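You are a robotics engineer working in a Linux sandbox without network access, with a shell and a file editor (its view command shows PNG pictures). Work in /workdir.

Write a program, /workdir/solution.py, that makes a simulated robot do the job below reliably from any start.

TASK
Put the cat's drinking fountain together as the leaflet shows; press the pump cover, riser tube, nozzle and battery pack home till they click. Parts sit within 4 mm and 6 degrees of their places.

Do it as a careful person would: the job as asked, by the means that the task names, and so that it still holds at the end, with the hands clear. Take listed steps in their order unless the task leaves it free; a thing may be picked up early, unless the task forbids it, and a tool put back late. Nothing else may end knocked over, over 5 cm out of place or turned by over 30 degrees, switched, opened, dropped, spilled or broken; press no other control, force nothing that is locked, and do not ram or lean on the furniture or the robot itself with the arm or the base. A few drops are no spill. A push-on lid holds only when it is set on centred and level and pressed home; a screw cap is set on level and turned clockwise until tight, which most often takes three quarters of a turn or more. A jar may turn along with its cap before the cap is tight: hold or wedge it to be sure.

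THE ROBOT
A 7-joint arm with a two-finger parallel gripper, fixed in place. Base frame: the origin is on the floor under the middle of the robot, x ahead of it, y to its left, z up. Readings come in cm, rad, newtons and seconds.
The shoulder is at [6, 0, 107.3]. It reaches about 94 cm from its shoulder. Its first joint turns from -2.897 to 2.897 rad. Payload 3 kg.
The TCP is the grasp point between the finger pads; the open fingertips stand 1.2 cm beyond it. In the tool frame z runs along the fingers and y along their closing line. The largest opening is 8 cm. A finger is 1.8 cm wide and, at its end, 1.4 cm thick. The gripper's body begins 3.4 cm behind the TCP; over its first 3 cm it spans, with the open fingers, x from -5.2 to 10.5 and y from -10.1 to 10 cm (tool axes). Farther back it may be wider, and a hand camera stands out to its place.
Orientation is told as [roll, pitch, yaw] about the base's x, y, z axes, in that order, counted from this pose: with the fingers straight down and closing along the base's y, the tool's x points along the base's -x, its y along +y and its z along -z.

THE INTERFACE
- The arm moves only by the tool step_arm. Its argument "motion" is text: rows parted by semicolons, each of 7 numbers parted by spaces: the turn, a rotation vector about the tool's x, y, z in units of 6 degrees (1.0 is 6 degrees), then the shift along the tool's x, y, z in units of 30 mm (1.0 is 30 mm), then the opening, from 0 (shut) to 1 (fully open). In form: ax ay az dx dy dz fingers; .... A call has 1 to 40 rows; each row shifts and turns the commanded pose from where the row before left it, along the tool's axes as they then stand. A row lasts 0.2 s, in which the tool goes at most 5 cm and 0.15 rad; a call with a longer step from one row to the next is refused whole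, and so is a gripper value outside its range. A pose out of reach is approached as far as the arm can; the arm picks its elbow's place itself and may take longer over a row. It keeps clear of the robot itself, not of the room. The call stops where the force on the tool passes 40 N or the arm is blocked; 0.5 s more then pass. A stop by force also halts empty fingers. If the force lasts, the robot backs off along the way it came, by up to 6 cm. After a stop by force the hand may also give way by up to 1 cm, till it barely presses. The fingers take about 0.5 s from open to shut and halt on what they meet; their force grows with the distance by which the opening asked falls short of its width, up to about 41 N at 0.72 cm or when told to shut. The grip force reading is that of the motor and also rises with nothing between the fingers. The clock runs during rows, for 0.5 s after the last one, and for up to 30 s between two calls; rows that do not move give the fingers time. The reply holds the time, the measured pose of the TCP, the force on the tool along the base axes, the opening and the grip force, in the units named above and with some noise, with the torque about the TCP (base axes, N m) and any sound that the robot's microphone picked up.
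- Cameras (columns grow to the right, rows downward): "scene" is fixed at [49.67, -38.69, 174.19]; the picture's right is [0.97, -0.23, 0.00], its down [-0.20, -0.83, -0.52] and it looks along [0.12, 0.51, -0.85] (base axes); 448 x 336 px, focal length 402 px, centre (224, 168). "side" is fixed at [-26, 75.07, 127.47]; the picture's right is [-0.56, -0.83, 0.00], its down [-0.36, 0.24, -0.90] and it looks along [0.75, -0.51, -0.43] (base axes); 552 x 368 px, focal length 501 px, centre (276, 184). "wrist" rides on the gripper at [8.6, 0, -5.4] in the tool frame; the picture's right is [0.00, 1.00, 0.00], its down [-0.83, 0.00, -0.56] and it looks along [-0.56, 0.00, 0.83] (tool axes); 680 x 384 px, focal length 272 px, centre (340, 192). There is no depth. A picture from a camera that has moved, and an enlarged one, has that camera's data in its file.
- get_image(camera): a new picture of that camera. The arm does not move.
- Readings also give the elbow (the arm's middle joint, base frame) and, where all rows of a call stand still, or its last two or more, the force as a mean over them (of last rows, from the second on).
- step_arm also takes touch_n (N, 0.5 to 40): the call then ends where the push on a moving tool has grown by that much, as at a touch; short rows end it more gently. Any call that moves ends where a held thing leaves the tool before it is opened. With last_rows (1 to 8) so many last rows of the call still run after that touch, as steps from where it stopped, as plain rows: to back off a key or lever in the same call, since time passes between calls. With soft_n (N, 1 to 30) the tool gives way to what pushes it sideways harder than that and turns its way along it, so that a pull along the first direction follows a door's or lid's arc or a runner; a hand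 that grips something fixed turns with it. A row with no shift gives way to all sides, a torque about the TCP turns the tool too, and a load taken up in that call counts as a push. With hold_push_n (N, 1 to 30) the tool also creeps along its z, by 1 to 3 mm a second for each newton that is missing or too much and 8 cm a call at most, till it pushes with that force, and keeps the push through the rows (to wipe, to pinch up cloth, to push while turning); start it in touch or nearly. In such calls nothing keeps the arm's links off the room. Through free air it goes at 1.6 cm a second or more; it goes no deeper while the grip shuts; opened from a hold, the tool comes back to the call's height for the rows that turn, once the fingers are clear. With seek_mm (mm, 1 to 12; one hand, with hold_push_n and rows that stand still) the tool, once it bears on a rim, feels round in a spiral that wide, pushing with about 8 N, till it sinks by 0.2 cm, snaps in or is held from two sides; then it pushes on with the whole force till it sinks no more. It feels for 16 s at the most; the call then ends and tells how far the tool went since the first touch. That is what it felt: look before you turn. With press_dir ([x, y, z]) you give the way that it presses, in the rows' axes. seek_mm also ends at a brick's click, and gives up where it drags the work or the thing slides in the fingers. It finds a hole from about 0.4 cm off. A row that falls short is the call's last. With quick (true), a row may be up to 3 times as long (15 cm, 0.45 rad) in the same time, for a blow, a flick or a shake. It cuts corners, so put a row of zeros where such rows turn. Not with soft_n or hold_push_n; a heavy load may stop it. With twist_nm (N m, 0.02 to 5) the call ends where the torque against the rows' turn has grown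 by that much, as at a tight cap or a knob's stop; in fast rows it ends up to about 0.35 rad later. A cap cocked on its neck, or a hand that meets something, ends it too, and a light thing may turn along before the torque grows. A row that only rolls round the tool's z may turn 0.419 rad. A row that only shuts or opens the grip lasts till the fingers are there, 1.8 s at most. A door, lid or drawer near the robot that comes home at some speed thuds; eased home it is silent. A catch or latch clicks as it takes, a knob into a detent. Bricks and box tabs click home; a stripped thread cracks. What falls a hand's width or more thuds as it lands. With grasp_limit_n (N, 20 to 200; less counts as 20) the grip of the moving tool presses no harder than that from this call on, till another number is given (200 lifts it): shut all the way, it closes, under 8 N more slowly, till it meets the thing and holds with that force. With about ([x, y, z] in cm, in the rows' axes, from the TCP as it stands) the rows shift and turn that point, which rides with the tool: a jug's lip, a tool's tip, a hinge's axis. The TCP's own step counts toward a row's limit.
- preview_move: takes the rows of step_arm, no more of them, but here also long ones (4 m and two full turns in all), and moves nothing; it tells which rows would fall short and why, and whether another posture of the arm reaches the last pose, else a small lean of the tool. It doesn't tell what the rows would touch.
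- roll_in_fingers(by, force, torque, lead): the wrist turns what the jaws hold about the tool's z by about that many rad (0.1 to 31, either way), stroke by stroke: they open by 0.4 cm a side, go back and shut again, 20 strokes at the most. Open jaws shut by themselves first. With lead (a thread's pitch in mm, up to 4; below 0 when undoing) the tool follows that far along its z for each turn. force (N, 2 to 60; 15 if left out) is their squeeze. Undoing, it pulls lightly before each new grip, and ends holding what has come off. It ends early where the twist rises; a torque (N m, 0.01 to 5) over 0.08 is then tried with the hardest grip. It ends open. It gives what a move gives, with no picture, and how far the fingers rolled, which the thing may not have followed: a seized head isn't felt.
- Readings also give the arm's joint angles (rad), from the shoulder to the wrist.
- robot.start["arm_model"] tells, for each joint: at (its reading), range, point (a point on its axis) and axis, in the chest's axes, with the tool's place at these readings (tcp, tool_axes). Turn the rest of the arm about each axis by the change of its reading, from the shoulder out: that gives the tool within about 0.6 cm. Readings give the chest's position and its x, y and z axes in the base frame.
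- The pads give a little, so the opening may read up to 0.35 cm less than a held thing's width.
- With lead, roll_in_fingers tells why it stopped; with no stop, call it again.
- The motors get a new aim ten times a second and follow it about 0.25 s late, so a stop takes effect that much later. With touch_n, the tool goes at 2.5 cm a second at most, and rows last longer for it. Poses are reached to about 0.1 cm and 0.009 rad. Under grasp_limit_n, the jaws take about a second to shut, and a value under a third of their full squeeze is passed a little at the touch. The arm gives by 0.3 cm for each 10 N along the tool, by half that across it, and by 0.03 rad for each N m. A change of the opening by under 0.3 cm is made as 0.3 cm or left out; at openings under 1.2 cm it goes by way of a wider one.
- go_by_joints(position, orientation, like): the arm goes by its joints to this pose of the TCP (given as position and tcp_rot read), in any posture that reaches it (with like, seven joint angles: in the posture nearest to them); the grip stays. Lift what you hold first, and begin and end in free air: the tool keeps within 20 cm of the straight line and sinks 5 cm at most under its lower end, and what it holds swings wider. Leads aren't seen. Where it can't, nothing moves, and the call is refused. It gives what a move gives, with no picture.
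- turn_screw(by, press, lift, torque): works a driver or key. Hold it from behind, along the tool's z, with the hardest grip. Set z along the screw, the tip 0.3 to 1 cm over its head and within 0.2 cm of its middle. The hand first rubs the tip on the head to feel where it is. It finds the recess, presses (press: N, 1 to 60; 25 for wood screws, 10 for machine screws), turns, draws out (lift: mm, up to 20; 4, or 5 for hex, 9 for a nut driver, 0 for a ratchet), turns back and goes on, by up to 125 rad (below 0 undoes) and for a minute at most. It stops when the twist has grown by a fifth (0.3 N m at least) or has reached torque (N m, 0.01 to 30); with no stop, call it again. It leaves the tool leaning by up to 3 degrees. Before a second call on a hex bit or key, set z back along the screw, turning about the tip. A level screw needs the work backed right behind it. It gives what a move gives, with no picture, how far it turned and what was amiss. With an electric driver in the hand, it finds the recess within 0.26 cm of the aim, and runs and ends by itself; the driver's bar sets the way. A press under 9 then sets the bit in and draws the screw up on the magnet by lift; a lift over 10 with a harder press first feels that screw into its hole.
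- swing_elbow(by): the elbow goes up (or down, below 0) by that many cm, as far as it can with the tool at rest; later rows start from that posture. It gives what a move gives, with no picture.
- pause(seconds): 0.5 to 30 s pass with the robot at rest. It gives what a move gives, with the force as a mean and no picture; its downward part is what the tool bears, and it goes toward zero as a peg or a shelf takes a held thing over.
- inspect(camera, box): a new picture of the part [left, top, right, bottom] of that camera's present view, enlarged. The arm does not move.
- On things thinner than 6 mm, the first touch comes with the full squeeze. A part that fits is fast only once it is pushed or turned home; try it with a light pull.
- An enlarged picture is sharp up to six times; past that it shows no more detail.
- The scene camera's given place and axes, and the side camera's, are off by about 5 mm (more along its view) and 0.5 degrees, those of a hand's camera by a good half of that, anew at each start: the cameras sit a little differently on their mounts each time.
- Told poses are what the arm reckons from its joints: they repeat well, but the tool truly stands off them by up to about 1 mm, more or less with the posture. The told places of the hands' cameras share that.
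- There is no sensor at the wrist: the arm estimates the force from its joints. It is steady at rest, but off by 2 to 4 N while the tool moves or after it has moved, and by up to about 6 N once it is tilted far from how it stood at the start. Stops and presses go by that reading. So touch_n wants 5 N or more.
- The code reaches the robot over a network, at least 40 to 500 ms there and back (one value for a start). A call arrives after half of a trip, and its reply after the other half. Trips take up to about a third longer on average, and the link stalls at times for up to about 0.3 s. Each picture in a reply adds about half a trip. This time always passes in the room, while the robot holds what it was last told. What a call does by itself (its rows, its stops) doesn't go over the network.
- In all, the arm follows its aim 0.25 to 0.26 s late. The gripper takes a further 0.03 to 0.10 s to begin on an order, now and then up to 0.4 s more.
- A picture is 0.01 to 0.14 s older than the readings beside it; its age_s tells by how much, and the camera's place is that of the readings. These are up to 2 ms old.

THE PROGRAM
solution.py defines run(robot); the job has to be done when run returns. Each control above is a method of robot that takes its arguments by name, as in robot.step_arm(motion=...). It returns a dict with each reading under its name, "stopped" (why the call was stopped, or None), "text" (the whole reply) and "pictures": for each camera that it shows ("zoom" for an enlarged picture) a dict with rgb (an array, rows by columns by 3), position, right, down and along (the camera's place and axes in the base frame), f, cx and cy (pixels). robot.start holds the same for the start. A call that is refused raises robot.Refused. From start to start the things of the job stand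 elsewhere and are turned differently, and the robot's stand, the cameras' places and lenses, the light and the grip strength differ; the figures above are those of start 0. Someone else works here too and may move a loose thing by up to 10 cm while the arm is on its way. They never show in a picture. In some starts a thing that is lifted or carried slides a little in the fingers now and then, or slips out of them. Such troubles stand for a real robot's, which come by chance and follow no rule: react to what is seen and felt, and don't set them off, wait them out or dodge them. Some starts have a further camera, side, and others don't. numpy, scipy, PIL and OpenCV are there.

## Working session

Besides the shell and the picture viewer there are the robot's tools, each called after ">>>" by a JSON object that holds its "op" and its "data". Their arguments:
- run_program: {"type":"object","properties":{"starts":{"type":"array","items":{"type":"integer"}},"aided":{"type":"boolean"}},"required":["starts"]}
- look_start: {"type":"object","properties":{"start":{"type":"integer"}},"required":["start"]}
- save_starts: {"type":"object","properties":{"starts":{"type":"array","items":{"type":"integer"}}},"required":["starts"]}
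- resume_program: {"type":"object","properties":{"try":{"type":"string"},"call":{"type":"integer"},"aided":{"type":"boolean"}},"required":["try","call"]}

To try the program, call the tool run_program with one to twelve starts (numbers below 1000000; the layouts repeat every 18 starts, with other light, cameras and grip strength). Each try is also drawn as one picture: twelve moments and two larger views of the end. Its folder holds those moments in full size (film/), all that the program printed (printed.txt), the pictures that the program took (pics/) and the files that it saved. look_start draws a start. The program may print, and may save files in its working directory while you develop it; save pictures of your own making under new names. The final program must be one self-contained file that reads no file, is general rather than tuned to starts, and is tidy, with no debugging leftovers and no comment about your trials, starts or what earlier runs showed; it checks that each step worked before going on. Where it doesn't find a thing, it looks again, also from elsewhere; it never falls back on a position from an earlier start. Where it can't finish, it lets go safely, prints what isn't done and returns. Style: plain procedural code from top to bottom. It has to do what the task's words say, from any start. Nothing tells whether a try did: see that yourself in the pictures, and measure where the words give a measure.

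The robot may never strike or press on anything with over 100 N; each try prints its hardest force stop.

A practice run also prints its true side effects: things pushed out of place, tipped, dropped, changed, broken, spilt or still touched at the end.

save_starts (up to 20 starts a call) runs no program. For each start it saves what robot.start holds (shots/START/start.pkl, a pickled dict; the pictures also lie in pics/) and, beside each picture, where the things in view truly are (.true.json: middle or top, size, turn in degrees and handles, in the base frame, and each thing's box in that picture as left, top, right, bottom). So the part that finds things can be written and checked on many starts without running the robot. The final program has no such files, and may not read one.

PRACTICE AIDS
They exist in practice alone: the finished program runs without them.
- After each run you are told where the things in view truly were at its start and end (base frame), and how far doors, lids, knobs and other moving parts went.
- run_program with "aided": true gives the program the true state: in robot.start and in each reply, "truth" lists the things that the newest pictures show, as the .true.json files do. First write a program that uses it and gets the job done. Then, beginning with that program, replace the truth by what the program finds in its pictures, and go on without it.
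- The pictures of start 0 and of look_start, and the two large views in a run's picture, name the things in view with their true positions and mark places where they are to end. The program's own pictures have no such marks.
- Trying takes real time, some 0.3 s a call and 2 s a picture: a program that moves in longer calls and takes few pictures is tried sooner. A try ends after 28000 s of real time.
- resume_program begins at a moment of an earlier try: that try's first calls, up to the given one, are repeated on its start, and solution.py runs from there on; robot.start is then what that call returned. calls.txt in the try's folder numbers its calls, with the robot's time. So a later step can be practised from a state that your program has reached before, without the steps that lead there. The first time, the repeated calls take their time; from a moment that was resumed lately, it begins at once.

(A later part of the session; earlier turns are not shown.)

```bash
cd /workdir && cat src/h_job.py
```

```text
# ---------------------------------------------------------------- picking up and putting down

def grip_at(tip, yaw, lean, place=(0, 0)):
    """The hand with its pads centred over a place and the lowest corner of its fingertips at a height."""
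    T = hand_at((*place, tip + 0.9 * np.cos(lean) + 0.75 * abs(np.sin(lean))), yaw, lean)
    return T @ pose((0, 0, -0.3))


def rest_for(kind, hold):
    """How a part so held can be set on the table with the hand clear of it: standing if it can be, else lying."""
    leans = np.arange(-1.5, 1.0, 0.02)
    hands = pose(np.zeros((len(leans), 3)), leans[:, None] * (0, -1, 0)) @ DOWN
    parts = hands @ hold
    floor, tilts = lowest(kind, parts), np.arccos(np.clip(parts[:, 2, 2], -1, 1))
    middles = apply(parts, centre_of(kind)[None])[:, 0]
    lying = middles[:, 2] - floor + 0.5 * tilts + 3 * np.maximum(tilts - 1.6, 0) + 0.05 * abs(leans)
    costs = np.where(tilts < (0.13 if kind in ('impeller', 'riser', 'battery') else 0.5), tilts, 10 + lying)
    costs += 100 * np.maximum(floor + 0.55 - apply(hands, box_points(HAND_BOXES, 99))[..., 2].min(1), 0)
    costs += 100 * np.maximum(floor - 0.05 - apply(hands, box_points(fingers(2), 99))[..., 2].min(1), 0)
    best = costs.argmin()
    if tilts[best] < 0.04:
        return pose(turn=heading(parts[best, :3, 0]) * UP)
    return shifted(parts[best], -np.r_[middles[best, :2], floor[best]])


def grips_on_fallen(thing, onward):
    """Ways to hold a part that has fallen over: those that let it be turned upward, or those that only move it."""
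    kind, T = thing.kind, thing.pose
    floor, length = lowest(kind, T), 2 * centre_of(kind)[2]
    waist, width = WAISTS[kind]
    upturned = tilt_of(T) > 2.6
    closing = T[:3, 1] if upturned else np.cross(UP, T[:3, 2])
    width = 2.0 if kind == 'battery' and abs(closing @ T[:3, 1]) < 0.7 else width
    if upturned:
        ways = [(length - waist, 0, 0, width)] if kind == 'battery' else [(waist, k * np.pi / 6, 0, width) for k in range(6)]
    elif onward:
        ways = [(waist, 0, 0, width)]
    else:
        ways = [(along, 0, skew, width) for along in (length / 2 + np.array([0, -1.5, 1.5]) if kind in LYING else [waist])
                for skew in np.arange(-7, 8) * 0.15 if abs(skew) < (1.1 if kind == 'riser' else 0.35)]
        ways += [(length / 2, np.pi / 2, 0, length)] if kind == 'battery' else []
    grips = []
    for along, side, skew, across in ways:
        point = apply(T, along * UP[None])[0]
        for flip, lean, lift in product((0, np.pi), np.arange(-1.35, 0.9, 0.1) if onward else (0, -0.25, 0.25, -0.5, -0.7), (0, 0.4)):
            tip = max(floor + 0.14, point[2] + 0.3 - 0.9 * np.cos(lean) - 0.75 * abs(np.sin(lean))) + lift
            grip = inv(T) @ grip_at(tip, heading(closing) + np.pi / 2 + side + skew + flip, lean, point[:2])
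            cost = 3 * lift + 3 * abs(skew) + (abs(lean - 0.25) if onward else 2 * abs(lean) + 0.3 * abs(along - length / 2))
            tilt = tilt_of(rest_for(kind, inv(grip))) if onward else 0
            if tilt < tilt_of(T) - 0.7:
                grips.append((grip, (across + 1.8 * abs(np.sin(skew))) / np.cos(skew) + 1.7, across, cost + 8 * tilt))
    return grips


def grips_for(thing, onward):
    """Ways to hold a part as (hand pose in its frame, opening, width, cost).

    Those that lead onward let a standing part be fitted and a fallen one be stood up; the others only move it.
    """
    kind = thing.kind
    if tilt_of(thing.pose) > FALLEN and kind in WAISTS:
        return grips_on_fallen(thing, onward)
    tip, width = GRIPS[kind][0 if onward else 1]
    yaws = np.linspace(0, 2 * np.pi, {'battery': 2, 'riser': 12}.get(kind, 24), endpoint=False)
    leans = (0, 0.15, -0.15, 0.3, -0.3, 0.45, -0.45, -0.6, -0.75)
    if onward:
        leans = leans[:7] if kind in ('basket', 'filter', 'dish', 'flower') else leans[:5] if kind == 'battery' else (0,)
    return [(grip_at(tip, yaw, lean), width + 1.5, width, 4 * abs(lean) + 10 * abs(thing.pose[2, :3] @ level(yaw + np.pi / 2)))
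            for yaw in yaws for lean in leans]


def seat_of(thing):
    """The pose in which a part belongs, on the part that takes it as that was last measured."""
    mate, height, entry = STEPS[thing.kind]
    T = named(mate).pose
    if thing.kind == 'filter':
        place = apply(T, POCKETS)[sum(other.fitted for other in job.things if other.kind == 'filter')]
    else:
        place = apply(T, (job.table + height + entry - T[2, 3]) * UP[None])[0]
    return pose((*place[:2], job.table + height), heading(named('holder').pose[:3, 0]) * UP)


def seatings(thing, grip, maps):
    """The turns in which a part so held may go onto its seat: the hand's poses, the turns and their costs.

    The riser has twelve flats, which have to be in line with those in the basket's hub.
    """
    count, first = {'basket': (3, 0), 'battery': (2, 0), 'riser': (12, 0.5)}.get(thing.kind, (24, 0))
    turns = pose(np.zeros((count, 3)), (np.arange(count)[:, None] + first) * 2 * np.pi / count * UP)
    seat, entry = seat_of(thing), STEPS[thing.kind][2]
    hands = seat @ turns @ grip
    short = np.maximum(0.15 - headroom(maps[0], hands, HAND).min(1), 0)
    costs = risk(maps, shifted(hands, short[:, None] * UP)) + np.where(short < 1.1, 2.5 * short, np.inf)
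    costs += strain(shifted(hands, (entry + 3) * UP))
    if thing.kind == 'filter':
        askew = abs(hands[:, :3, 1] @ level(heading(seat[:3, 3] - named('basket').pose[:3, 3])))
        costs += np.where(askew < 0.3, 2 * askew, np.inf)
    for index in np.flatnonzero(np.isfinite(costs)) if thing.kind in ('filter', 'battery') else ():
        eye = (hands[index] @ job.mount)[:3, 3] + (entry + 1) * UP
        costs[index] += 2 * hidden(apply(seat, ring(2.0, entry + 1)), eye, others_than(thing)).mean()
    return hands, turns, costs


def choose_grip(thing, onward):
    """The best grip on a part that keeps the hand clear of everything and the part in view, or None."""
    grips, maps = grips_for(thing, onward), relief(thing)
    if not grips:
        return None
    hands = thing.pose @ np.array([grip[0] for grip in grips])
    openings = np.minimum([grip[1] for grip in grips], 8)
    costs = np.array([grip[3] for grip in grips]) + job.random.uniform(0, 0.7 * thing.mishaps, len(grips))
    for opening in set(openings):
        costs[openings == opening] += risk(maps, hands[openings == opening], opening)
    order = np.argsort(costs)
    costs[order[40:]] = np.inf
    points = apply(thing.pose, SHAPES[thing.kind][0].points[::10])
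    for index in order[:40][np.isfinite(costs[order[:40]])]:
        costs[index] += 4 * hidden(points, (hands[index] @ job.mount)[:3, 3] + 5 * UP, others_than(thing)).mean()
        if onward and tilt_of(thing.pose) < FALLEN:
            costs[index] += seatings(thing, grips[index][0], maps)[2].min()
    best = cheapest(hands, costs, 5)
    return None if best is None else grips[best][:3]


def pick(thing, grip, opening, width):
    """Look at a part once more from just above it and take it. Returns False if it lies the other way round."""
    before = thing.pose
    job.opening = min(opening, 8)
    travel(shifted(before @ grip, 5 * UP))
    if not measure(thing, 0.8):
        raise RuntimeError('it is no longer where it was')
    if (thing.pose[:3, 2] @ before[:3, 2]) < 0.9:
        return False
    goal = thing.pose @ grip
    move(shifted(goal, 3 * UP))
    if lower(goal, 0.5, 7) > 0.3:
        raise RuntimeError('the hand met something on its way down')
    set_fingers(SLEEVE_LOOSE if thing.kind == 'sleeve' else 0)
    if abs(job.width - (width - 0.15)) > 0.5 + 0.6 * (opening > width + 2):
        raise RuntimeError('the fingers missed it')
    job.held, job.hold, thing.width = thing, inv(job.tool) @ thing.pose, width
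    if width < 6:
        swing = np.cross(job.hold[:3, 2], (0, 1, 0))
        job.hold = pose(turn=-np.arcsin(job.hold[1, 2]) * swing / norm(swing)) @ job.hold
    job.hold[1, 3] -= apply(job.hold, centre_of(thing.kind)[None])[0, 1]
    return True


def measure_hold(more=np.zeros((0, 3))):
    """Measure how the part now sits in the fingers. Returns the picture, which also shows the further points, or None."""
    kind = job.held.kind
    turning = TURNING.get(kind, 0) if abs(job.hold[2, 2]) > 0.85 else 0.1
    for wide in (1, 3):
        pic = picture(np.vstack([around(kind, job.tool @ job.hold, 0.7 * wide), more]))
        reach, spread = np.array([(0.5, 0.1, 0.7, 0.02, 0.2), (0.2, 0.05, 0.2, 0.01, 0.06)]) * wide
        T, quality = fit([pic], SHAPES[kind], pic.tool @ job.hold, (*reach, turning), (), pic.tool @ pose((0, 0, 0.6)),
                         (*spread, turning))
        if quality > 0.28:
            job.hold = inv(pic.tool) @ T
            return pic
    return None


def let_go():
    """Open the fingers a little, then lift the hand straight off the part."""
    thing, job.held = job.held, None
    thing.pose = job.tool @ job.hold
    set_fingers(job.width + 1.3)
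    rise(2.5, 1.0)
    rise(4)


def bare(points):
    """Whether each point has been seen to be bare table."""
    return np.any([share(view, view.table, points[..., None, :]) > 0 for view in job.views], 0)


def put_down():
    """Set the held part on a free spot of the table, standing if the grip allows it."""
    thing = job.held
    maps, radius, rest = relief(thing), LOOKS[thing.kind][2], rest_for(thing.kind, job.hold)
    spots = np.array([on_table(r, job.toward + a) for r in np.arange(34, 68, 3.0) for a in np.arange(-1.5, 1.5, 3.5 / r)])
    rings = spots[:, None] + np.vstack([ring(r, 0, 16) for r in np.arange(0.5, radius + 3, 1.0)])
    free = (maps[1][lookup(maps[1], cells(rings))].max(1) == 0) & (bare(rings[:, -16:]).mean(1) > 0.9)
    spots = spots[free & (norm(spots - named('bowl').pose[:3, 3], axis=1) > 20)]
    spots = spots[np.argsort(norm(spots - job.tool[:3, 3], axis=1))]
    places = np.array([pose(spot, (bearing(spot) + turn) * UP) @ rest for spot in spots[::1 + len(spots) // 40]
                       for turn in np.arange(12) * np.pi / 6]).reshape(-1, 4, 4)
    if not len(places):
        raise RuntimeError('there is no free spot on the table')
    hands = places @ inv(job.hold)
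    costs = risk(maps, hands, thing.width + 1.5) + 0.02 * norm(places[:, :3, 3] - job.tool[:3, 3], axis=1)
    for grip, opening, _, _ in sorted(grips_for(SimpleNamespace(kind=thing.kind, pose=rest), True), key=lambda g: g[3])[:1]:
        costs += np.minimum(risk(maps, shifted(places @ grip, 0.5 * UP), opening), 10)
    facing = (hands[:, :2, 2] * level(heading((hands[:, :3, 3] - job.shoulder).T))[:, :2]).sum(1)
    costs += np.where(hands[:, 2, 2] > -0.6, 2 * (1 + facing), 0)
    best = cheapest(hands, costs, 4)
    if best is None:
        raise RuntimeError('no free spot on the table can be reached')
    travel(shifted(hands[best], 3 * UP), feeling=True)
    measured = measure_hold() is not None
    goal = places[best] @ inv(job.hold)
    lower(shifted(goal, 1.0 * UP), 0.5)
    lower(shifted(goal, (-0.25 if measured else -1.5) * UP), 0.15)
    let_go()
    thing.pose, thing.astray = places[best], not measured or tilt_of(rest) > 0


# ---------------------------------------------------------------- fitting the parts

def line_up(thing, turn, height, aside):
    """Hold the part over its seat, measuring both in one picture, till they are in line."""
    mate = named(STEPS[thing.kind][0])
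    for _ in range(3):
        pic = measure_hold(apply(seat_of(thing), ring(2.6, STEPS[thing.kind][2])))
        if pic is None or tilt_of(pic.tool @ job.hold) > 0.25:
            raise RuntimeError('it is not in the fingers as it should be')
        others = others_than(mate) + [(SHAPES[thing.kind], pic.tool @ job.hold)]
        turning = TURNING.get(mate.kind, 0)
        if thing.kind not in ('basket', 'dish'):
            T, quality = fit([pic], SHAPES[mate.kind], mate.pose, (0.4, 0.4, 0, 0, 0, turning), others,
                             spread=(0.1, 0.1, 0, 0, 0, turning))
            if quality < 0.26:
                raise RuntimeError('its seat is not where it was')
            if quality > 0.4:
                mate.pose = T
        goal = shifted(seat_of(thing) @ turn @ inv(job.hold), aside)
        off = (goal @ job.hold - pic.tool @ job.hold)[:2, 3]
        there = norm(off) < 0.12 and norm(turn_of(inv(goal) @ pic.tool)) < 0.02
        move(shifted(goal, height * UP), 1.0)
        if there:
            break
    return goal


def work_down(seated):
    """Ease a part that has caught on the riser past the catch, rocking and twisting it under a firm push."""
    depth = 0.6
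    for stroke in range(20):
        gap = job.tool[2, 3] - seated[2, 3]
        if gap < 0.3:
            break
        pressed = shifted(seated, max(gap - depth, 0.05) * UP)
        pivot = pose((pressed @ job.hold)[:3, 3] + UP)
        turns = (*0.04 * level(stroke + np.arange(5) * np.pi / 2), (-1) ** stroke * 0.5 * UP, 0 * UP)
        way = [job.aim, pressed] + [pivot @ pose(turn=turn) @ inv(pivot) @ pressed for turn in turns]
        send([T for a, b in zip(way, way[1:]) for T in between(a, b, 0.3, 0.08)] + [pressed] * 2)
        check_hold()
        if job.force[2] < 7:
            lower(shifted(seated, 0.05 * UP), 0.2)
        elif job.force[2] < 25:
            depth += 0.15
    ease_off()


def bring_home(thing, seated):
    """Lower the held part onto its seat, feeling for the way in, and press it till it clicks if it is one that does.

    Returns False if it found no way in and has to be lifted again.
    """
    kind = thing.kind
    floor = max(0.12 - headroom(relief(thing)[0], seated, HAND).min(), 0.05)
    enough = seated[2, 3] + max(floor + 0.25, CLICKS.get(kind, 0))
    lower(shifted(seated, floor * UP), 0.2)
    if kind in ('basket', 'flower'):
        if job.tool[2, 3] > seated[2, 3] + STEPS[kind][2] - 0.25:
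            return False
        work_down(seated)
        return True
    if job.tool[2, 3] > enough and floor < 0.1:
        push(10, seek_mm=3)
        ease_off()
    if job.tool[2, 3] > enough:
        return False
    if kind in CLICKS:
        for force in (12, 17, 22, 26, 30, 30):
            if not job.clicked:
                push(force)
        ease_off()
    return True


def insert(thing):
    """Carry the held part to its seat, bring it home and let it go."""
    hands, turns, costs = seatings(thing, inv(job.hold), relief(thing))
    entry = STEPS[thing.kind][2]
    best = cheapest(hands, costs, entry + 2)
    if best is None:
        raise RuntimeError('its seat cannot be reached with this grip')
    travel(shifted(hands[best], (entry + 1.5) * UP), feeling=True)
    job.clicked = False
    for aside in np.vstack([np.zeros((2, 3)), ring(0.15, 0, 6)[[0, 3, 1, 4, 2, 5]]]):
        seated = line_up(thing, turns[best], entry + 0.8, aside)
        if bring_home(thing, seated):
            let_go()
            thing.pose = seat_of(thing) @ turns[best]
            return
        rise(entry + 0.8 + seated[2, 3] - job.tool[2, 3], 1.0)
    raise RuntimeError('it would not go in')


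def upright_on_seat(thing):
    """The pose on its seat that a part would have in its present turn."""
    return pose(seat_of(thing)[:3, 3], heading(thing.pose[:3, 0]) * UP)


def note_if_home(thing):
    """Count a part as fitted if it has been measured on its seat and, if it is one that clicks, has clicked."""
    seat = upright_on_seat(thing)
    miss = thing.pose[:3, 3] - seat[:3, 3]
    if norm(miss[:2]) < 0.35 and abs(miss[2]) < 0.35 and tilt_of(thing.pose) < 0.09 and (job.clicked or thing.kind not in CLICKS):
        thing.pose, thing.fitted = shifted(seat, miss * (1, 1, 0)), True
    return thing.fitted


def check_seated(thing):
    """Look whether the part that was just let go sits on its seat, and note exactly where."""
    set_fingers(8)
    pic = picture(around(thing.kind, thing.pose, 1.5))
    shape, others, turning = SHAPES[thing.kind], others_than(thing), TURNING.get(thing.kind, 0)
    thing.pose, quality = fit([pic], shape, thing.pose, (0.4, 0.4, 0.6, 0.1, 0.1, turning), others,
                              spread=(0.2, 0.2, 0.2, 0.03, 0.03, turning))
    if quality < 0.3 or not note_if_home(thing):
        raise RuntimeError('it does not seem to sit home')
    thing.pose = fit([pic], shape, thing.pose, (0.2, 0.2, 0, 0, 0, turning), others)[0]


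def advance(thing):
    """Bring a part that has been found one stage nearer to its seat: move it, stand it up, fit it or push it home."""
    miss = thing.pose[:3, 3] - seat_of(thing)[:3, 3]
    entered = norm(miss[:2]) < 0.5 and miss[2] < STEPS[thing.kind][2] - 0.2 and tilt_of(thing.pose) < 0.2
    fallen = tilt_of(thing.pose) > FALLEN
    onward = choose_grip(thing, True)
    grip = onward or choose_grip(thing, False)
    if grip is None:
        raise RuntimeError('the hand cannot get at it')
    if not pick(thing, *grip):
        return
    if entered:
        seat = upright_on_seat(thing)
        bring_home(thing, seat @ inv(job.hold))
        let_go()
        thing.pose = seat
        check_seated(thing)
    elif onward and not fallen:
        rise(2.5, 1.0)
        insert(thing)
        check_seated(thing)
    else:
        rise(2.5, 1.0)
        rise(4)
        measure_hold()
        put_down()


def put_aside():
    if job.held:
        set_fingers(SLEEVE_FIRM if job.held.kind == 'sleeve' else 0)
        rise(5, 1.5)
        put_down()


def set_down_here():
    if job.held:
        lower(shifted(job.aim, (job.table + 1.5 - job.aim[2, 3]) * UP), 0.4)
        let_go()


def draw_back():
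    job.held = None
    set_fingers(job.width + 1)
    rise(5, 1.5)


def get_clear():
    """After a mishap: put down what the hand still holds, on a free spot or else right below, and lift the hand."""
    for step in (put_aside, set_down_here, draw_back):
        try:
            step()
        except Exception as trouble:
            print('While getting clear: %s.' % trouble)


def fit_part(thing):
    """Get one part onto its seat, trying afresh after a mishap. Returns whether it is fitted."""
    job.clicked, searches = False, 0
    for _ in range(14):
        try:
            job.opening = 8
            if thing.astray:
                check_bowl()
            if not locate(thing):
                searches += 1
                raise RuntimeError('it is not to be found')
            thing.astray = False
            if not note_if_home(thing):
                advance(thing)
        except Exception as trouble:
            print('The %s: %s.' % (thing.kind, trouble))
            get_clear()
            thing.mishaps, thing.astray = thing.mishaps + 1, True
        if thing.fitted or searches == 2:
            break
    return thing.fitted


def begin(robot):
    job.robot, job.offset, job.mount_error, job.clicked = robot, np.eye(4), np.eye(4), False
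    note(robot.start)
    job.aim, job.opening, job.held, job.hold = job.tool, 8, None, None
    job.mount = inv(job.tool) @ camera_of(robot.start['pictures']['wrist'])
    job.shoulder = np.add(robot.start['chest position'], robot.start['arm_model']['point'][0])
    job.table, job.leaflet, job.views, job.random = 74.0, None, [], np.random.default_rng(0)
    kinds = ['bowl', 'holder', 'block'] + [kind for kind in STEPS for _ in range(3 if kind == 'filter' else 1)]
    job.things = [SimpleNamespace(kind=kind, pose=None, last_seen=None, fitted=kind in ('bowl', 'holder'), seen=False,
                                  astray=False, mishaps=0) for kind in kinds]
    scene = camera_of(robot.start['pictures']['scene'])
    job.middle = scene[:3, 3] + scene[:3, 2] * (job.table - scene[2, 3]) / scene[2, 2]
    job.toward = bearing(job.middle)


def get_bearings():
    """Find the bowl and the leaflet and calibrate the camera, starting over if that goes wrong."""
    for _ in range(3):
        try:
            find_bowl()
            if job.leaflet is None:
                find_leaflet()
            calibrate()
            return
        except RuntimeError as trouble:
            print('Looking again: %s.' % trouble)
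    raise RuntimeError('the bowl and the leaflet could not be measured')


def run(robot):
    begin(robot)
    parts = [thing for thing in job.things if thing.kind in STEPS]
    try:
        get_bearings()
        survey()
        for thing in parts:
            if not fit_part(thing):
                break
        rise(8)
    except Exception as trouble:
        print('Stopped: %s.' % trouble)
    left = [thing.kind for thing in parts if not thing.fitted]
    print('Not fitted: %s.' % ', '.join(left) if left else 'The fountain is put together.')
```

```bash
cd /workdir && cat src/d_vision.py src/e_find.py; cat x_sl.py; cat build.py; cat dbg.py
```

```text
# ---------------------------------------------------------------- measuring in pictures

def project(pic, points):
    local = (points - pic.pose[:3, 3]) @ pic.pose[:3, :3]
    return pic.centre + pic.f * local[..., :2] / np.maximum(local[..., 2:], 0.1)


def in_frame(pic, pixels, border=2):
    return ((pixels > border) & (pixels < pic.size - 1 - border)).all(-1)


def lookup(image, pixels):
    columns = np.clip(pixels[..., 0] + 0.5, 0, image.shape[1] - 1).astype(int)
    rows = np.clip(pixels[..., 1] + 0.5, 0, image.shape[0] - 1).astype(int)
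    return rows, columns


def find_edges(pic):
    """Add the picture's edge points and, for 12 edge directions, the distance to the nearest one."""
    image = cv2.GaussianBlur(pic.rgb.astype(np.float32), (0, 0), 1.1)
    brightness = 8 * (cv2.GaussianBlur(image, (0, 0), 8) + 30)
    gx, gy = cv2.Sobel(image, -1, 1, 0) / brightness, cv2.Sobel(image, -1, 0, 1) / brightness
    strongest = (gx ** 2 + gy ** 2).argmax(2)[..., None]
    gx, gy = (np.take_along_axis(g, strongest, 2)[..., 0] for g in (gx, gy))
    size = np.hypot(gx, gy)
    floor = 2e4 * max(0.005, 2.5 * np.median(size))
    rows, columns = np.nonzero(cv2.Canny(np.int16(gx * 2e4), np.int16(gy * 2e4), floor, 1.7 * floor, L2gradient=True))
    normals = np.stack([gx[rows, columns], gy[rows, columns]], -1) / size[rows, columns, None]
    points = np.stack([columns, rows], -1).astype(float)
    before, peak, after = (map_coordinates(size, (points + s * normals).T[::-1], order=1) for s in (-1, 0, 1))
    points += normals * np.clip((after - before) / np.maximum(4 * peak - 2 * before - 2 * after, 1e-9), -0.7, 0.7)[:, None]
    angles = np.arctan2(normals[:, 0], -normals[:, 1])
    pic.edges = cKDTree(np.c_[points, 5 * np.cos(2 * angles), 5 * np.sin(2 * angles)])
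    pic.distance = np.zeros((12,) + size.shape, np.float16)
    for k in range(12):
        clear = np.ones(size.shape, np.uint8)
        alike = np.cos(2 * (angles - k * np.pi / 12)) > 0.8
        clear[rows[alike], columns[alike]] = 0
        pic.distance[k] = np.minimum(cv2.distanceTransform(clear, cv2.DIST_L2, 5), 200)


def fingers(width):
    """Boxes round the two fingers, as pairs of corners in the tool's frame."""
    steps = ((-0.03, 1.5, -0.7, 1.2), (0.25, 2.1, -1.6, -0.7), (0.6, 2.8, -3.6, -1.6))
    return np.sort([((-1, side * (width / 2 + near), low), (1, side * (width / 2 + far), high))
                    for side in (-1, 1) for near, far, low, high in steps], axis=1)


def hidden(points, eye, things):
    """Which of these points the things, given as (shape, pose), hide from the eye."""
    covered = np.zeros(len(points), bool)
    for shape, T in things:
        start = apply(inv(T), points)
        ray = apply(inv(T), eye[None]) - start + 1e-9
        for piece in (piece for piece in shape if piece.low is not None):
            ends = (piece.low - start) / ray, (piece.high - start) / ray
            enter, leave = np.maximum(np.minimum(*ends).max(1), 0), np.minimum(np.maximum(*ends).min(1), 1)
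            met = np.flatnonzero(enter < leave)
            if piece.section is None:
                covered[met] = True
                continue
            steps = np.linspace(enter[met], leave[met], 60, axis=1)[..., None]
            along = start[met, None] + steps * ray[met, None] - piece.at
            cells = np.stack([np.hypot(along[..., 0], along[..., 1]) * 50, along[..., 2] * 50 + 2], -1)
            covered[met] |= piece.section[lookup(piece.section, cells)].any(1)
    return covered


def outline(eye, shape, T, others=()):
    """The edge and silhouette points of a shape that show from the eye, with their tangents."""
    points, tangents = [], []
    for piece in shape:
        local = apply(inv(T), eye[None])[0]
        if piece.rounding:
            core = piece.points - piece.rounding * piece.outward
            out = np.cross(piece.tangents, local - core)
            out /= norm(out, axis=1, keepdims=True)
            facing = (out * piece.outward).sum(1, keepdims=True)
            points.append((core + piece.rounding * np.sign(facing) * out)[abs(facing[:, 0]) > 1])
            tangents.append(piece.tangents[abs(facing[:, 0]) > 1])
            continue
        points.append(piece.points)
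        tangents.append(piece.tangents)
        if len(piece.walls):
            local -= piece.at
            r, z, outward, upward = piece.walls.T
            cosine = (r + outward * (local[2] - z) / upward) / max(np.hypot(*local[:2]), 1e-6)
            for side in (-1, 1):
                out = level(heading(local) + side * np.arccos(np.clip(cosine, -1, 1)))
                points.append((r[:, None] * out + z[:, None] * UP + piece.at)[abs(cosine) < 0.95])
                tangents.append((outward[:, None] * out + upward[:, None] * UP)[abs(cosine) < 0.95])
    points, tangents = np.vstack(points), np.vstack(tangents)
    seen = ~hidden(apply(T, points), eye, [(shape, T), *others])
    return points[seen], tangents[seen]


def visible(pic, points, others):
    return in_frame(pic, project(pic, points)) & ~hidden(points, pic.pose[:3, 3], [pic.fingers, *others])


def shown(pic, shape, T, others=()):
    """The part of a shape's outline that lies in the picture, clear of the fingers."""
    points, tangents = outline(pic.pose[:3, 3], shape, T, others)
    seen = visible(pic, apply(T, points), ())
    return points[seen], tangents[seen]


def draw(pic, points, tangents, poses):
    """Where these edge points fall in the picture for each pose, and the direction of the edge there."""
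    pixels = project(pic, apply(poses, points))
    step = project(pic, apply(poses, points + 0.01 * tangents)) - pixels
    return pixels, np.arctan2(step[..., 1], step[..., 0])


def match(pic, points, tangents, poses, blur):
    """For each pose, the share of the edge points that lie within about blur pixels of a like edge."""
    shares = []
    for some in np.array_split(poses, 1 + len(poses) // 2000):
        pixels, angles = draw(pic, points, tangents, some)
        distance = pic.distance[(np.round(angles * 12 / np.pi).astype(int) % 12, *lookup(pic.rgb, pixels))]
        shares.append((in_frame(pic, pixels) / (1 + (np.float32(distance) / blur) ** 2)).mean(-1))
    return np.concatenate(shares)


def search(score, reach, count=1500):
    """The values within about +-reach that score best: tried all over, then ever closer round the best."""
    random = np.random.default_rng(0)
    trials = random.uniform(-1, 1, (count, len(reach))) * reach
    trials[0] = 0
    for size in (0.25, 0.1, 0.04, 0.02):
        best = trials[np.argsort(-score(trials, size))[:30]]
        trials = np.vstack([best, np.repeat(best, 30, 0) + random.normal(size=(900, len(reach))) * reach * size * 0.6])
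    return best[0]


def outlines(pics, shape, T, others, most=None):
    """The shape's outline in each picture that shows enough of it, as (picture, points, tangents)."""
    views = []
    for pic in pics:
        points, tangents = shown(pic, shape, T, others)
        if len(points) >= 12 and pic.edges.n:
            few = np.random.default_rng(0).permutation(len(points))[:most]
            views.append((pic, points[few], tangents[few]))
    return views


def fit(pics, shape, T, reach, others=(), frame=None, spread=None):
    """Move a shape from the pose T till its outline lies on the edges in these pictures.

    reach bounds the shift and turn along the frame's axes; spread is how far they are likely to go.
    Returns the pose and the share of the outline that was found, or 0 if too little of it shows.
    """
    frame = pose(T[:3, 3]) if frame is None else frame
    reach = np.array(reach, float)
    spread = np.maximum(reach if spread is None else spread, 1e-5)
    rest = inv(frame) @ T

    def poses(q):
        return frame @ pose(q[..., :3], q[..., 3:]) @ rest

    views = outlines(pics, shape, T, others, 160)
    if not views:
        return T, 0.0
    pixels = project(views[0][0], apply(poses(np.vstack([np.zeros(6), np.diag(reach)])), views[0][1]))
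    sweep = 0.6 * norm(norm(pixels - pixels[0], axis=-1).mean(1))
    q = search(lambda q, size: sum(match(*view, poses(q), max(1.2, 0.4 * size * sweep)) for view in views), reach)
    views = outlines(pics, shape, poses(q), others)
    if not views:
        return T, 0.0
    for scale in (2.5, 2.0, 1.5, 1.2, 1.0, 1.0, 1.0):
        stiffness, pull, found = np.diag(spread ** -2.0), -q / spread ** 2, []
        for pic, points, tangents in views:
            pixels, angles = draw(pic, points, tangents, poses(q + np.vstack([np.zeros(6), 1e-4 * np.eye(6)])))
            normals = np.stack([-np.sin(angles[0]), np.cos(angles[0])], -1)
            gap, index = pic.edges.query(np.c_[pixels[0], 5 * np.cos(2 * angles[0]), 5 * np.sin(2 * angles[0])])
            errors = ((pic.edges.data[index, :2] - pixels[0]) * normals).sum(1)
            found.append((gap < 2 + 1.5 * scale) / (1 + (errors / scale) ** 2))
            weights = found[-1] ** 2 * 30 / len(points)
            slopes = ((pixels[1:] - pixels[0]) * normals).sum(2) / 1e-4
            stiffness, pull = stiffness + slopes * weights @ slopes.T, pull + slopes @ (weights * errors)
        q = q + np.linalg.solve(stiffness, pull)
    return poses(q), np.concatenate(found).mean()


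# ---------------------------------------------------------------- finding things on the table

def on_plane(pic, pixels, z):
    rays = np.c_[(pixels - pic.centre) / pic.f, np.ones(len(pixels))] @ pic.pose[:3, :3].T
    return pic.pose[:3, 3] + rays * (z - pic.pose[2, 3]) / np.minimum(rays[:, 2:], -0.05)


def corners(low, high):
    return np.where(np.indices((2, 2, 2)).reshape(3, -1).T, high, low)


def blank(pic, points):
    """Leave out of the search the part of the picture that these points enclose."""
    hull = cv2.convexHull(np.int32(np.clip(project(pic, points), -1e4, 1e4)))
    pic.clear &= cv2.fillConvexPoly(np.zeros(pic.clear.shape, np.uint8), hull, 1) == 0


def find_colours(pic):
    """Add a mask for each colour, judged against the table's own colour round about."""
    pic.clear = np.ones(pic.rgb.shape[:2], bool)
    for low, high in fingers(pic.width):
        blank(pic, apply(pic.tool, corners(low - 0.1, high + 0.1)))
    image = np.log(cv2.GaussianBlur(pic.rgb.astype(np.float32), (0, 0), 0.8) + 8)
    red, green, blue = cv2.split(cv2.GaussianBlur(image, (0, 0), 1.0))
    light = image.mean(2)
    contrast = cv2.GaussianBlur(np.hypot(*np.gradient(light)), (0, 0), 1.5)
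    tone = np.dstack([red - green, blue - green, light, contrast])
    places = on_plane(pic, np.indices(light.shape)[::-1].reshape(2, -1).T, job.table).reshape(*light.shape, 3)
    near = norm(places - job.middle, axis=2)
    plain = pic.clear & (contrast < 0.02) & (abs(tone[..., :2]).max(2) < 0.2)
    tone[..., :3] -= np.median(tone[plain & (near <= np.quantile(near[plain], 0.4))], 0)[:3]
    for _ in range(4):
        weight = np.float32(plain & (abs(tone[..., :2]).max(2) < 0.04) & (abs(tone[..., 2]) < 0.17))
        sums = cv2.GaussianBlur(np.dstack([tone[..., :3] * weight[..., None], weight])[::8, ::8], (0, 0), 7)
        tone[..., :3] -= cv2.resize(sums[..., :3] / (sums[..., 3:] + 0.02), light.shape[::-1])
    pic.masks = {colour: (cv2.inRange(tone, *np.array(ranges, float).T.copy()) > 0) & pic.clear & (near < 75)
                 for colour, ranges in COLOURS.items()}


def share(pic, mask, points):
    """The share of these points (along the last axis but one) that the mask covers in the picture."""
    pixels = project(pic, points)
    return (mask[lookup(mask, pixels)] & in_frame(pic, pixels)).mean(-1)


def spot(pic, kind):
    """The places where a thing of this kind seems to rest on the table, as (score, pose)."""
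    colour, face, radius = LOOKS[kind]
    mask, rest = pic.masks[colour] & pic.clear, LYING.get(kind, np.eye(4))
    points, tangents = outline(60 * UP, SHAPES[kind][:1], rest)
    few = np.random.default_rng(0).permutation(len(points))[:64]
    step = 0.45 if radius > 7 else 0.25
    marks = on_plane(pic, np.argwhere(mask)[:, ::-1], job.table + face[0, 2])
    marks = np.unique(np.round(marks[:, :2] / step) @ [1, 1j]) * step
    marks = np.c_[marks.real, marks.imag, np.full(len(marks), job.table + face[0, 2])]
    turns = {'riser': np.arange(0, 6.28, 0.1), 'battery': np.arange(0, 3.14, 0.1), 'block': np.arange(0, 1.57, 0.15)}
    scores, poses = [], []
    for turn in turns.get(kind, [0]):
        turned = pose(turn=turn * UP)
        places = np.vstack([marks - point for point in apply(turned, face)[[0, 3, 7] if kind == 'bowl' else [0]]])
        for point in apply(turned, face)[[3, 5, 8]] if kind in turns else ():
            places = places[share(pic, mask, places[:, None] + point) > 0]
        coloured = share(pic, mask, places[:, None] + apply(turned, face))
        places, coloured = places[coloured > 0.55], coloured[coloured > 0.55]
        beside = apply(turned, patch(3, 1.9, 0)) if kind == 'riser' else ring(radius + 1.8, 0, 16)
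        around = share(pic, pic.masks['table'], places[:, None] + beside)
        kept = around > (0.55 if kind in ('impeller', 'riser') else 0.1)
        poses.append(pose(places[kept]) @ turned @ rest)
        scores.append(match(pic, points[few], tangents[few], poses[-1], 1.6) * coloured[kept] * (0.7 + 0.3 * around[kept]))
    scores, poses, found = np.concatenate(scores), np.concatenate(poses), []
    while len(scores) and scores.max() > 0.25 and len(found) < 6:
        best = poses[scores.argmax()]
        found.append((scores.max(), best))
        apart = norm((poses @ inv(rest))[:, :3, 3] - (best @ inv(rest))[:3, 3], axis=1) > 1.5 * radius
        scores, poses = scores[apart], poses[apart]
    return found


def leaflet_points(across, upward):
    return np.array([(x * LEAFLET.half, s * LEAFLET.run, s * LEAFLET.height) for x in across for s in upward])


def leaflet_in(pics, near):
    """The leaflet's pose near a place, where its print covers the table and bare table borders it, and a score."""
    frame = pose(near, (bearing(near) - np.pi / 2) * UP)
    inside = leaflet_points(np.linspace(-0.98, 0.98, 15), (0.015, 0.05, 0.15, 0.3))
    outside = np.vstack([leaflet_points(np.linspace(-1, 1, 21), (0,)) - (0, 0.6, 0),
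                         leaflet_points(np.linspace(-1, 1, 11), (0,)) - (0, 2.5, 0),
                         leaflet_points((-1.2, -1.1, -1.03, 1.03, 1.1, 1.2), (0.01, 0.08, 0.16, 0.25))])
    maps = [cv2.GaussianBlur(pic.clear * (1 - 2 * np.float32(pic.masks['grey'])), (0, 0), 1.5) for pic in pics]

    def poses(q):
        return frame @ pose(q * (1, 1, 0), q[..., 2:] * UP)

    def score(q, size):
        total = 0
        for pic, printed in zip(pics, maps):
            for sign, points in ((1, inside), (-1, outside)):
                pixels = project(pic, apply(poses(q), points))
                total = total + sign * (printed[lookup(printed, pixels)] * in_frame(pic, pixels)).mean(-1)
        return total

    best = search(score, np.array([26, 16, 0.9]), 16000)
    return poses(best), score(best, 0) / len(pics)
def run(robot):
    job.robot, job.offset, job.mount_error, job.clicked = robot, np.eye(4), np.eye(4), False
    note(robot.start);job.aim, job.opening, job.held,job.hold,job.leaflet,job.things,job.table = job.tool, 4.7, None,None,None,[],74
    job.shoulder=np.array([6,0,107.3])
    def T():
        t=robot.get_image(camera='wrist')['truth'];return [np.array([x['centre'] for x in t if x['name']==n][0]) for n in('foam sleeve','pump cover')]
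    s,c=T();print(s,c);move(shifted(job.aim,(c-s)*(1,1,0)));print(T())
    for k in range(3):
        lower(shifted(job.aim,(79.3-job.aim[2,3])*UP),0.2,6+4*k);print(job.tool[:3,3],job.width,job.squeeze,job.force,T())
import glob,sys,re
s=''.join(open(f).read() for f in sorted(glob.glob('/workdir/src/[a-z]_*.py')))
if 'final' not in sys.argv:
    for a in sys.argv[1:]: s+='\n\n'+open(a).read()
    names=[n for n in 'find_bowl calibrate survey locate measure choose_grip pick measure_hold put_down line_up insert press let_go check_seated advance get_clear overview check_bowl find_leaflet leaflet_in hunt examine pose_in colour_peaks confirm work_down bring_home'.split() if 'def %s('%n in s]
    s+='\nWRAP=%r\n'%names+open('/workdir/dbg.py').read()
open('/workdir/solution.py','w').write(s);compile(s,'s','exec');print(len(s.splitlines()),'lines')


# ---- development logging
import pickle as _pk, time as _tm, traceback as _tb
_N={'cat fountain bowl':'bowl','fountain pump':'pump','impeller':'impeller','pump cover':'cover','foam sleeve':'sleeve','riser tube':'riser','filter basket':'basket','carbon filter':'filter','steel drinking dish':'dish','flower spout':'flower','nozzle':'nozzle','battery pack':'battery','small drying block':'block','fountain leaflet':'leaflet'}
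_L=[];_P=[];_S=dict(truth=None,calls=0,stack=[])
def _log(*a): _L.append('%4d %6.1f '%(_S['calls'],_S.get('t',0))+' '*len(_S['stack'])+' '.join(np.array2string(x,precision=2,suppress_small=True,max_line_width=200) if isinstance(x,np.ndarray) else str(x) for x in a))
class _Rob:
    def __init__(s,r): s.r=r;s.start=r.start;s.Refused=r.Refused
    def __getattr__(s,n):
        def f(**k):
            _S['calls']+=1
            try: r=getattr(s.r,n)(**k)
            except s.r.Refused as e: _log('REFUSED',n,str(e)[:200]);raise
            if r.get('truth') and n in('get_image','inspect'):
                _S['truth']=r['truth']
            if n=='step_arm':
                _S['t']=r['time']
                _log('step',k['motion'].count(';')+1,{a:b for a,b in k.items() if a not in('motion','press_dir')} or '',r['position'],r['tcp_rot'],'F',r['force'],'w',r['width'],r['finger_force'],r.get('heard') or '',(r['stopped'] or '')[:150],r['text'].replace('\n','|')[:260] if 'seek_mm' in k else '')
            if n=='preview_move' and 'fall short' in r['text']: _log('preview',r['text'][:260])
            return r
        return f
def _wrap(name):
    g=globals()[name]
    def f(*a,**k):
        _log('>'+name,*[x.kind for x in a if hasattr(x,'kind')]);_S['stack'].append(name)
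        try: r=g(*a,**k)
        except RuntimeError as e: _log('!',e);raise
        except Exception as e: _log('!BUG',_tb.format_exc()[-600:].replace('\n','|'));print('BUG',repr(e));raise
        finally: _S['stack'].pop()
        if name=='choose_grip': _log('grip',a[1],None if r is None else (hand_values(a[0].pose@r[0]).round(2).tolist(),r[1:]))
        if name=='calibrate': _log('cal',job.table,job.mount_error[:3,3],turn_of(job.mount_error)*1000,'offset',job.offset[:3,3],'bowl',named('bowl').pose[:3,3],np.degrees(turn_of(named('bowl').pose)[2]).round(1))
        if name=='survey': _log('stock',[(t.kind,None if t.pose is None else middle_of(t).round(1).tolist()[:2]) for t in job.things])
        if name in('measure','examine','hunt','bring_home'): _log('=',r)
        if name=='leaflet_in': _log('leaflet',r[0][:3,3],np.degrees(heading(r[0][:3,1])).round(),r[1])
        if name=='colour_peaks': _log('peaks',np.array(r))
        return r
    globals()[name]=f
for _n in WRAP: _wrap(_n)
_picture=picture
def picture(*a):
    p=_picture(*a);p.id=len(_P);p.truth=_S['truth']
    _P.append(dict(jpg=cv2.imencode('.png',p.rgb)[1],pose=p.pose,f=p.f,centre=p.centre,tool=p.tool,width=p.width,truth=p.truth,where='/'.join(_S['stack']),fits=[],table=job.table,middle=getattr(job,'middle',None),leaflet=job.leaflet,
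        things=[(t.kind,t.pose,t.fitted) for t in job.things],held=job.held and job.held.kind,hold=job.hold,call=_S['calls']));return p
_fit=fit
def fit(pic,shape,T,reach,others=(),frame=None,spread=None):
    R,q=_fit(pic,shape,T,reach,others,frame,spread)
    if 'pose_in' in _S['stack']: return R,q
    return _report(pic[-1],shape,T,R,q,reach,others,frame,spread)
_pose_in=pose_in
def pose_in(pics,thing,point,reach):
    R,q=_pose_in(pics,thing,point,reach);_P[pics[0].id]['examine']=(thing.kind,[p.id for p in pics],point,reach)
    for p in pics: _report(p,SHAPES[thing.kind],pose(point-centre_of(thing.kind)),R,q,reach,(),None,None,p is not pics[-1])
    return R,q
def _report(pic,shape,T,R,q,reach,others,frame,spread,quiet=False):
    kind=([k for k,v in SHAPES.items() if v[0] is shape[0]]+['fingers'])[0]
    err=''
    if pic.truth and kind in _N.values():
        h={'bowl':8.4,'block':1.6,'battery':6.2}.get(kind) or shape[0].outline[:,1].max()
        c=apply(R,np.array([[0,0,h/2]]))[0];t=[x for x in pic.truth if _N.get(x['name'])==kind]
        if t:
            t=min(t,key=lambda x:norm(x['centre']-c));tc=np.array(t['centre'])-(1.8*level(np.radians(t['yaw'])) if kind=='bowl' else 0)
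            err='ERR %s tilt %.1f/%s'%(np.round(c-tc,2).tolist(),np.degrees(tilt_of(R)),t['tilt'])
    F=pic.tool if 'measure_hold' in _S['stack'] or kind=='fingers' else np.eye(4)
    if not quiet: _log('fit#%d'%pic.id,kind,'q%.2f'%q,'d',F[:3,:3].T@(R-T)[:3,3],np.degrees(F[:3,:3].T@turn_of(R@inv(T))).round(1),err)
    _P[pic.id]['fits'].append(dict(kind=kind,n=len(shape),T0=T,T=R,q=q,reach=reach,frame=frame,spread=spread,others=[(([k for k,v in SHAPES.items() if v is s]+[None])[0],t) for s,t in others]))
    return R,q
_run=run
def run(robot):
    t=_tm.process_time()
    try: _run(_Rob(robot))
    except Exception: print(_tb.format_exc()[-1500:]);_log(_tb.format_exc())
    print('calls',_S['calls'],'pics',len(_P),'cpu %.0f'%(_tm.process_time()-t),'t',_S.get('t'))
    open('log.txt','w').write('\n'.join(_L)+'\n');_pk.dump(_P,open('pics.pkl','wb'))
```

```bash
cd /workdir; ls; cat rep.py lg.py pv.py
```

```text
build.py
cal1.py
dbg.py
dev.py
e1.py
e2.py
e3.py
ed.py
exp1.py
exp2.py
exp3.py
exp4.py
exp5.py
hand.py
heat.py
heat2.py
hough.py
ins.py
lg.py
lib0.py
lib1.py
lint.py
meas.py
mont.py
pics
pk.py
pv.py
rep.py
runs
shapeopt.py
shots
solution.py
src
src_019
start0
t1.py
t2.py
t3.py
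t4.py
t5.py
t6.py
t7.py
t8.py
t9.py
tmp
truth.py
v.png
x_bat.py
x_grid.py
x_holder.py
x_sl.py
# rep.py run... : short account of a run
exec(open('/workdir/dev.py').read())
import re,os
SEAT=dict(pump=76.3,impeller=77.1,sleeve=76.7,cover=78.4,riser=82.7,basket=81.1,filter=80.5,dish=82.8,flower=84.7,nozzle=86.5)
def rep(r,verbose=True):
    D=rundir(r)
    if not os.path.exists(D+'/log.txt'): print('==',os.path.basename(D),'NO LOG',open(D+'/printed.txt').read()[-300:]);return
    L=open(D+'/log.txt').read().splitlines();print('==',os.path.basename(D),open(D+'/printed.txt').read().strip().splitlines()[-2:])
    cur='';out=[];n={};last=''
    for l in L:
        w=l.split()
        if len(w)>2 and w[2]=='>locate': cur=w[3];out.append([w[0],cur,[]])
        elif not out: 
            if len(w)>2 and w[2] in('!','REFUSED'): print(l[:150])
        elif len(w)>2:
            if 'seek_mm' in l: out[-1][2].append('seek')
            if w[2][0]=='!' and l.split('!')[1]!=last: last=l.split('!')[1];out[-1][2].append('%s!%s'%(w[0],last[:60]))
            if w[2] in('>line_up','>put_down','>survey','REFUSED','>work_down','>hunt','>examine'): out[-1][2].append(w[2].strip('>'));last=''
            if 'thud' in l: out[-1][2].append('THUD@'+w[0])
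    for c,k,e in out:
        if e not in(['line_up'],['line_up','work_down']) and not(e==['put_down'] and k in('riser','battery')): print('  ',c,k,re.sub(r'(L ){4,}','L*many ',' '.join(e).replace('line_up','L')+' '))
if __name__=='__main__':
    for r in sys.argv[1:]:
        for k in ([r] if '.' in r else sorted(['%s.%s'%(r,d.split('start')[-1]) for d in glob.glob('/workdir/runs/%03d_*'%int(r))],key=lambda x:int(x.split('.')[1]))): rep(k)
import sys,re,glob
a=sys.argv[1].split('.');D=sorted(glob.glob('/workdir/runs/%03d_start%s'%(int(a[0]),a[1] if a[1:] else '*')))[0]
lo,hi=int(sys.argv[2]),int(sys.argv[3]);pat=sys.argv[4] if sys.argv[4:] else '.'
for l in open(D+'/log.txt'):
    w=l.split()
    if w and w[0].isdigit() and lo<=int(w[0])<=hi and re.search(pat,l) and not re.match(r'>(measure|line_up|locate|overview|choose|let_go)|=',w[2]):
        l=' '.join([w[0]]+w[2:]).replace('stopped in row','STOP').replace('the force on the tool changed by as much as was asked','touch').replace("{'touch_n': ","T{").replace("{'hold_push_n': ","P{").replace(', ',' ').replace('-0. ','0 ').replace('0. ','0 ')
        l=re.sub(r'; the commanded.*','',l)
        print(l[:170])
# pv.py run id,id,... [-e edges] [-n no overlay] [-c cols] [-s scale]
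exec(open('/workdir/dev.py').read())
a=sys.argv[1:];opt=lambda k,d:type(d)(a[a.index(k)+1]) if k in a else d
ims=[]
for spec in [x for x in a if ':' in x]:
  r,ids=spec.split(':')
  for i in ids.split(','):
    d=pics(r)[int(i)];p=load(d);th=[]
    for f in d['fits'] if '-n' not in a else []:
        th=[t for t in th if t[2]!=f['kind']]+[(FINGER_EDGES if f['kind']=='fingers' else SHAPES[f['kind']],f['T'],f['kind'])]
    ims.append(overlay(p,[t[:2] for t in th],'-e' in a,1,'%s:%s %s %s'%(r,i,d['where'].split('/')[-1],' '.join('%s %.2f'%(f['kind'],f['q']) for f in d['fits']))))
    ims[-1]=cv2.resize(ims[-1],(680,384))
sheet(ims,'/workdir/v.png',min(opt('-c',2),len(ims)),opt('-s',1.))
```

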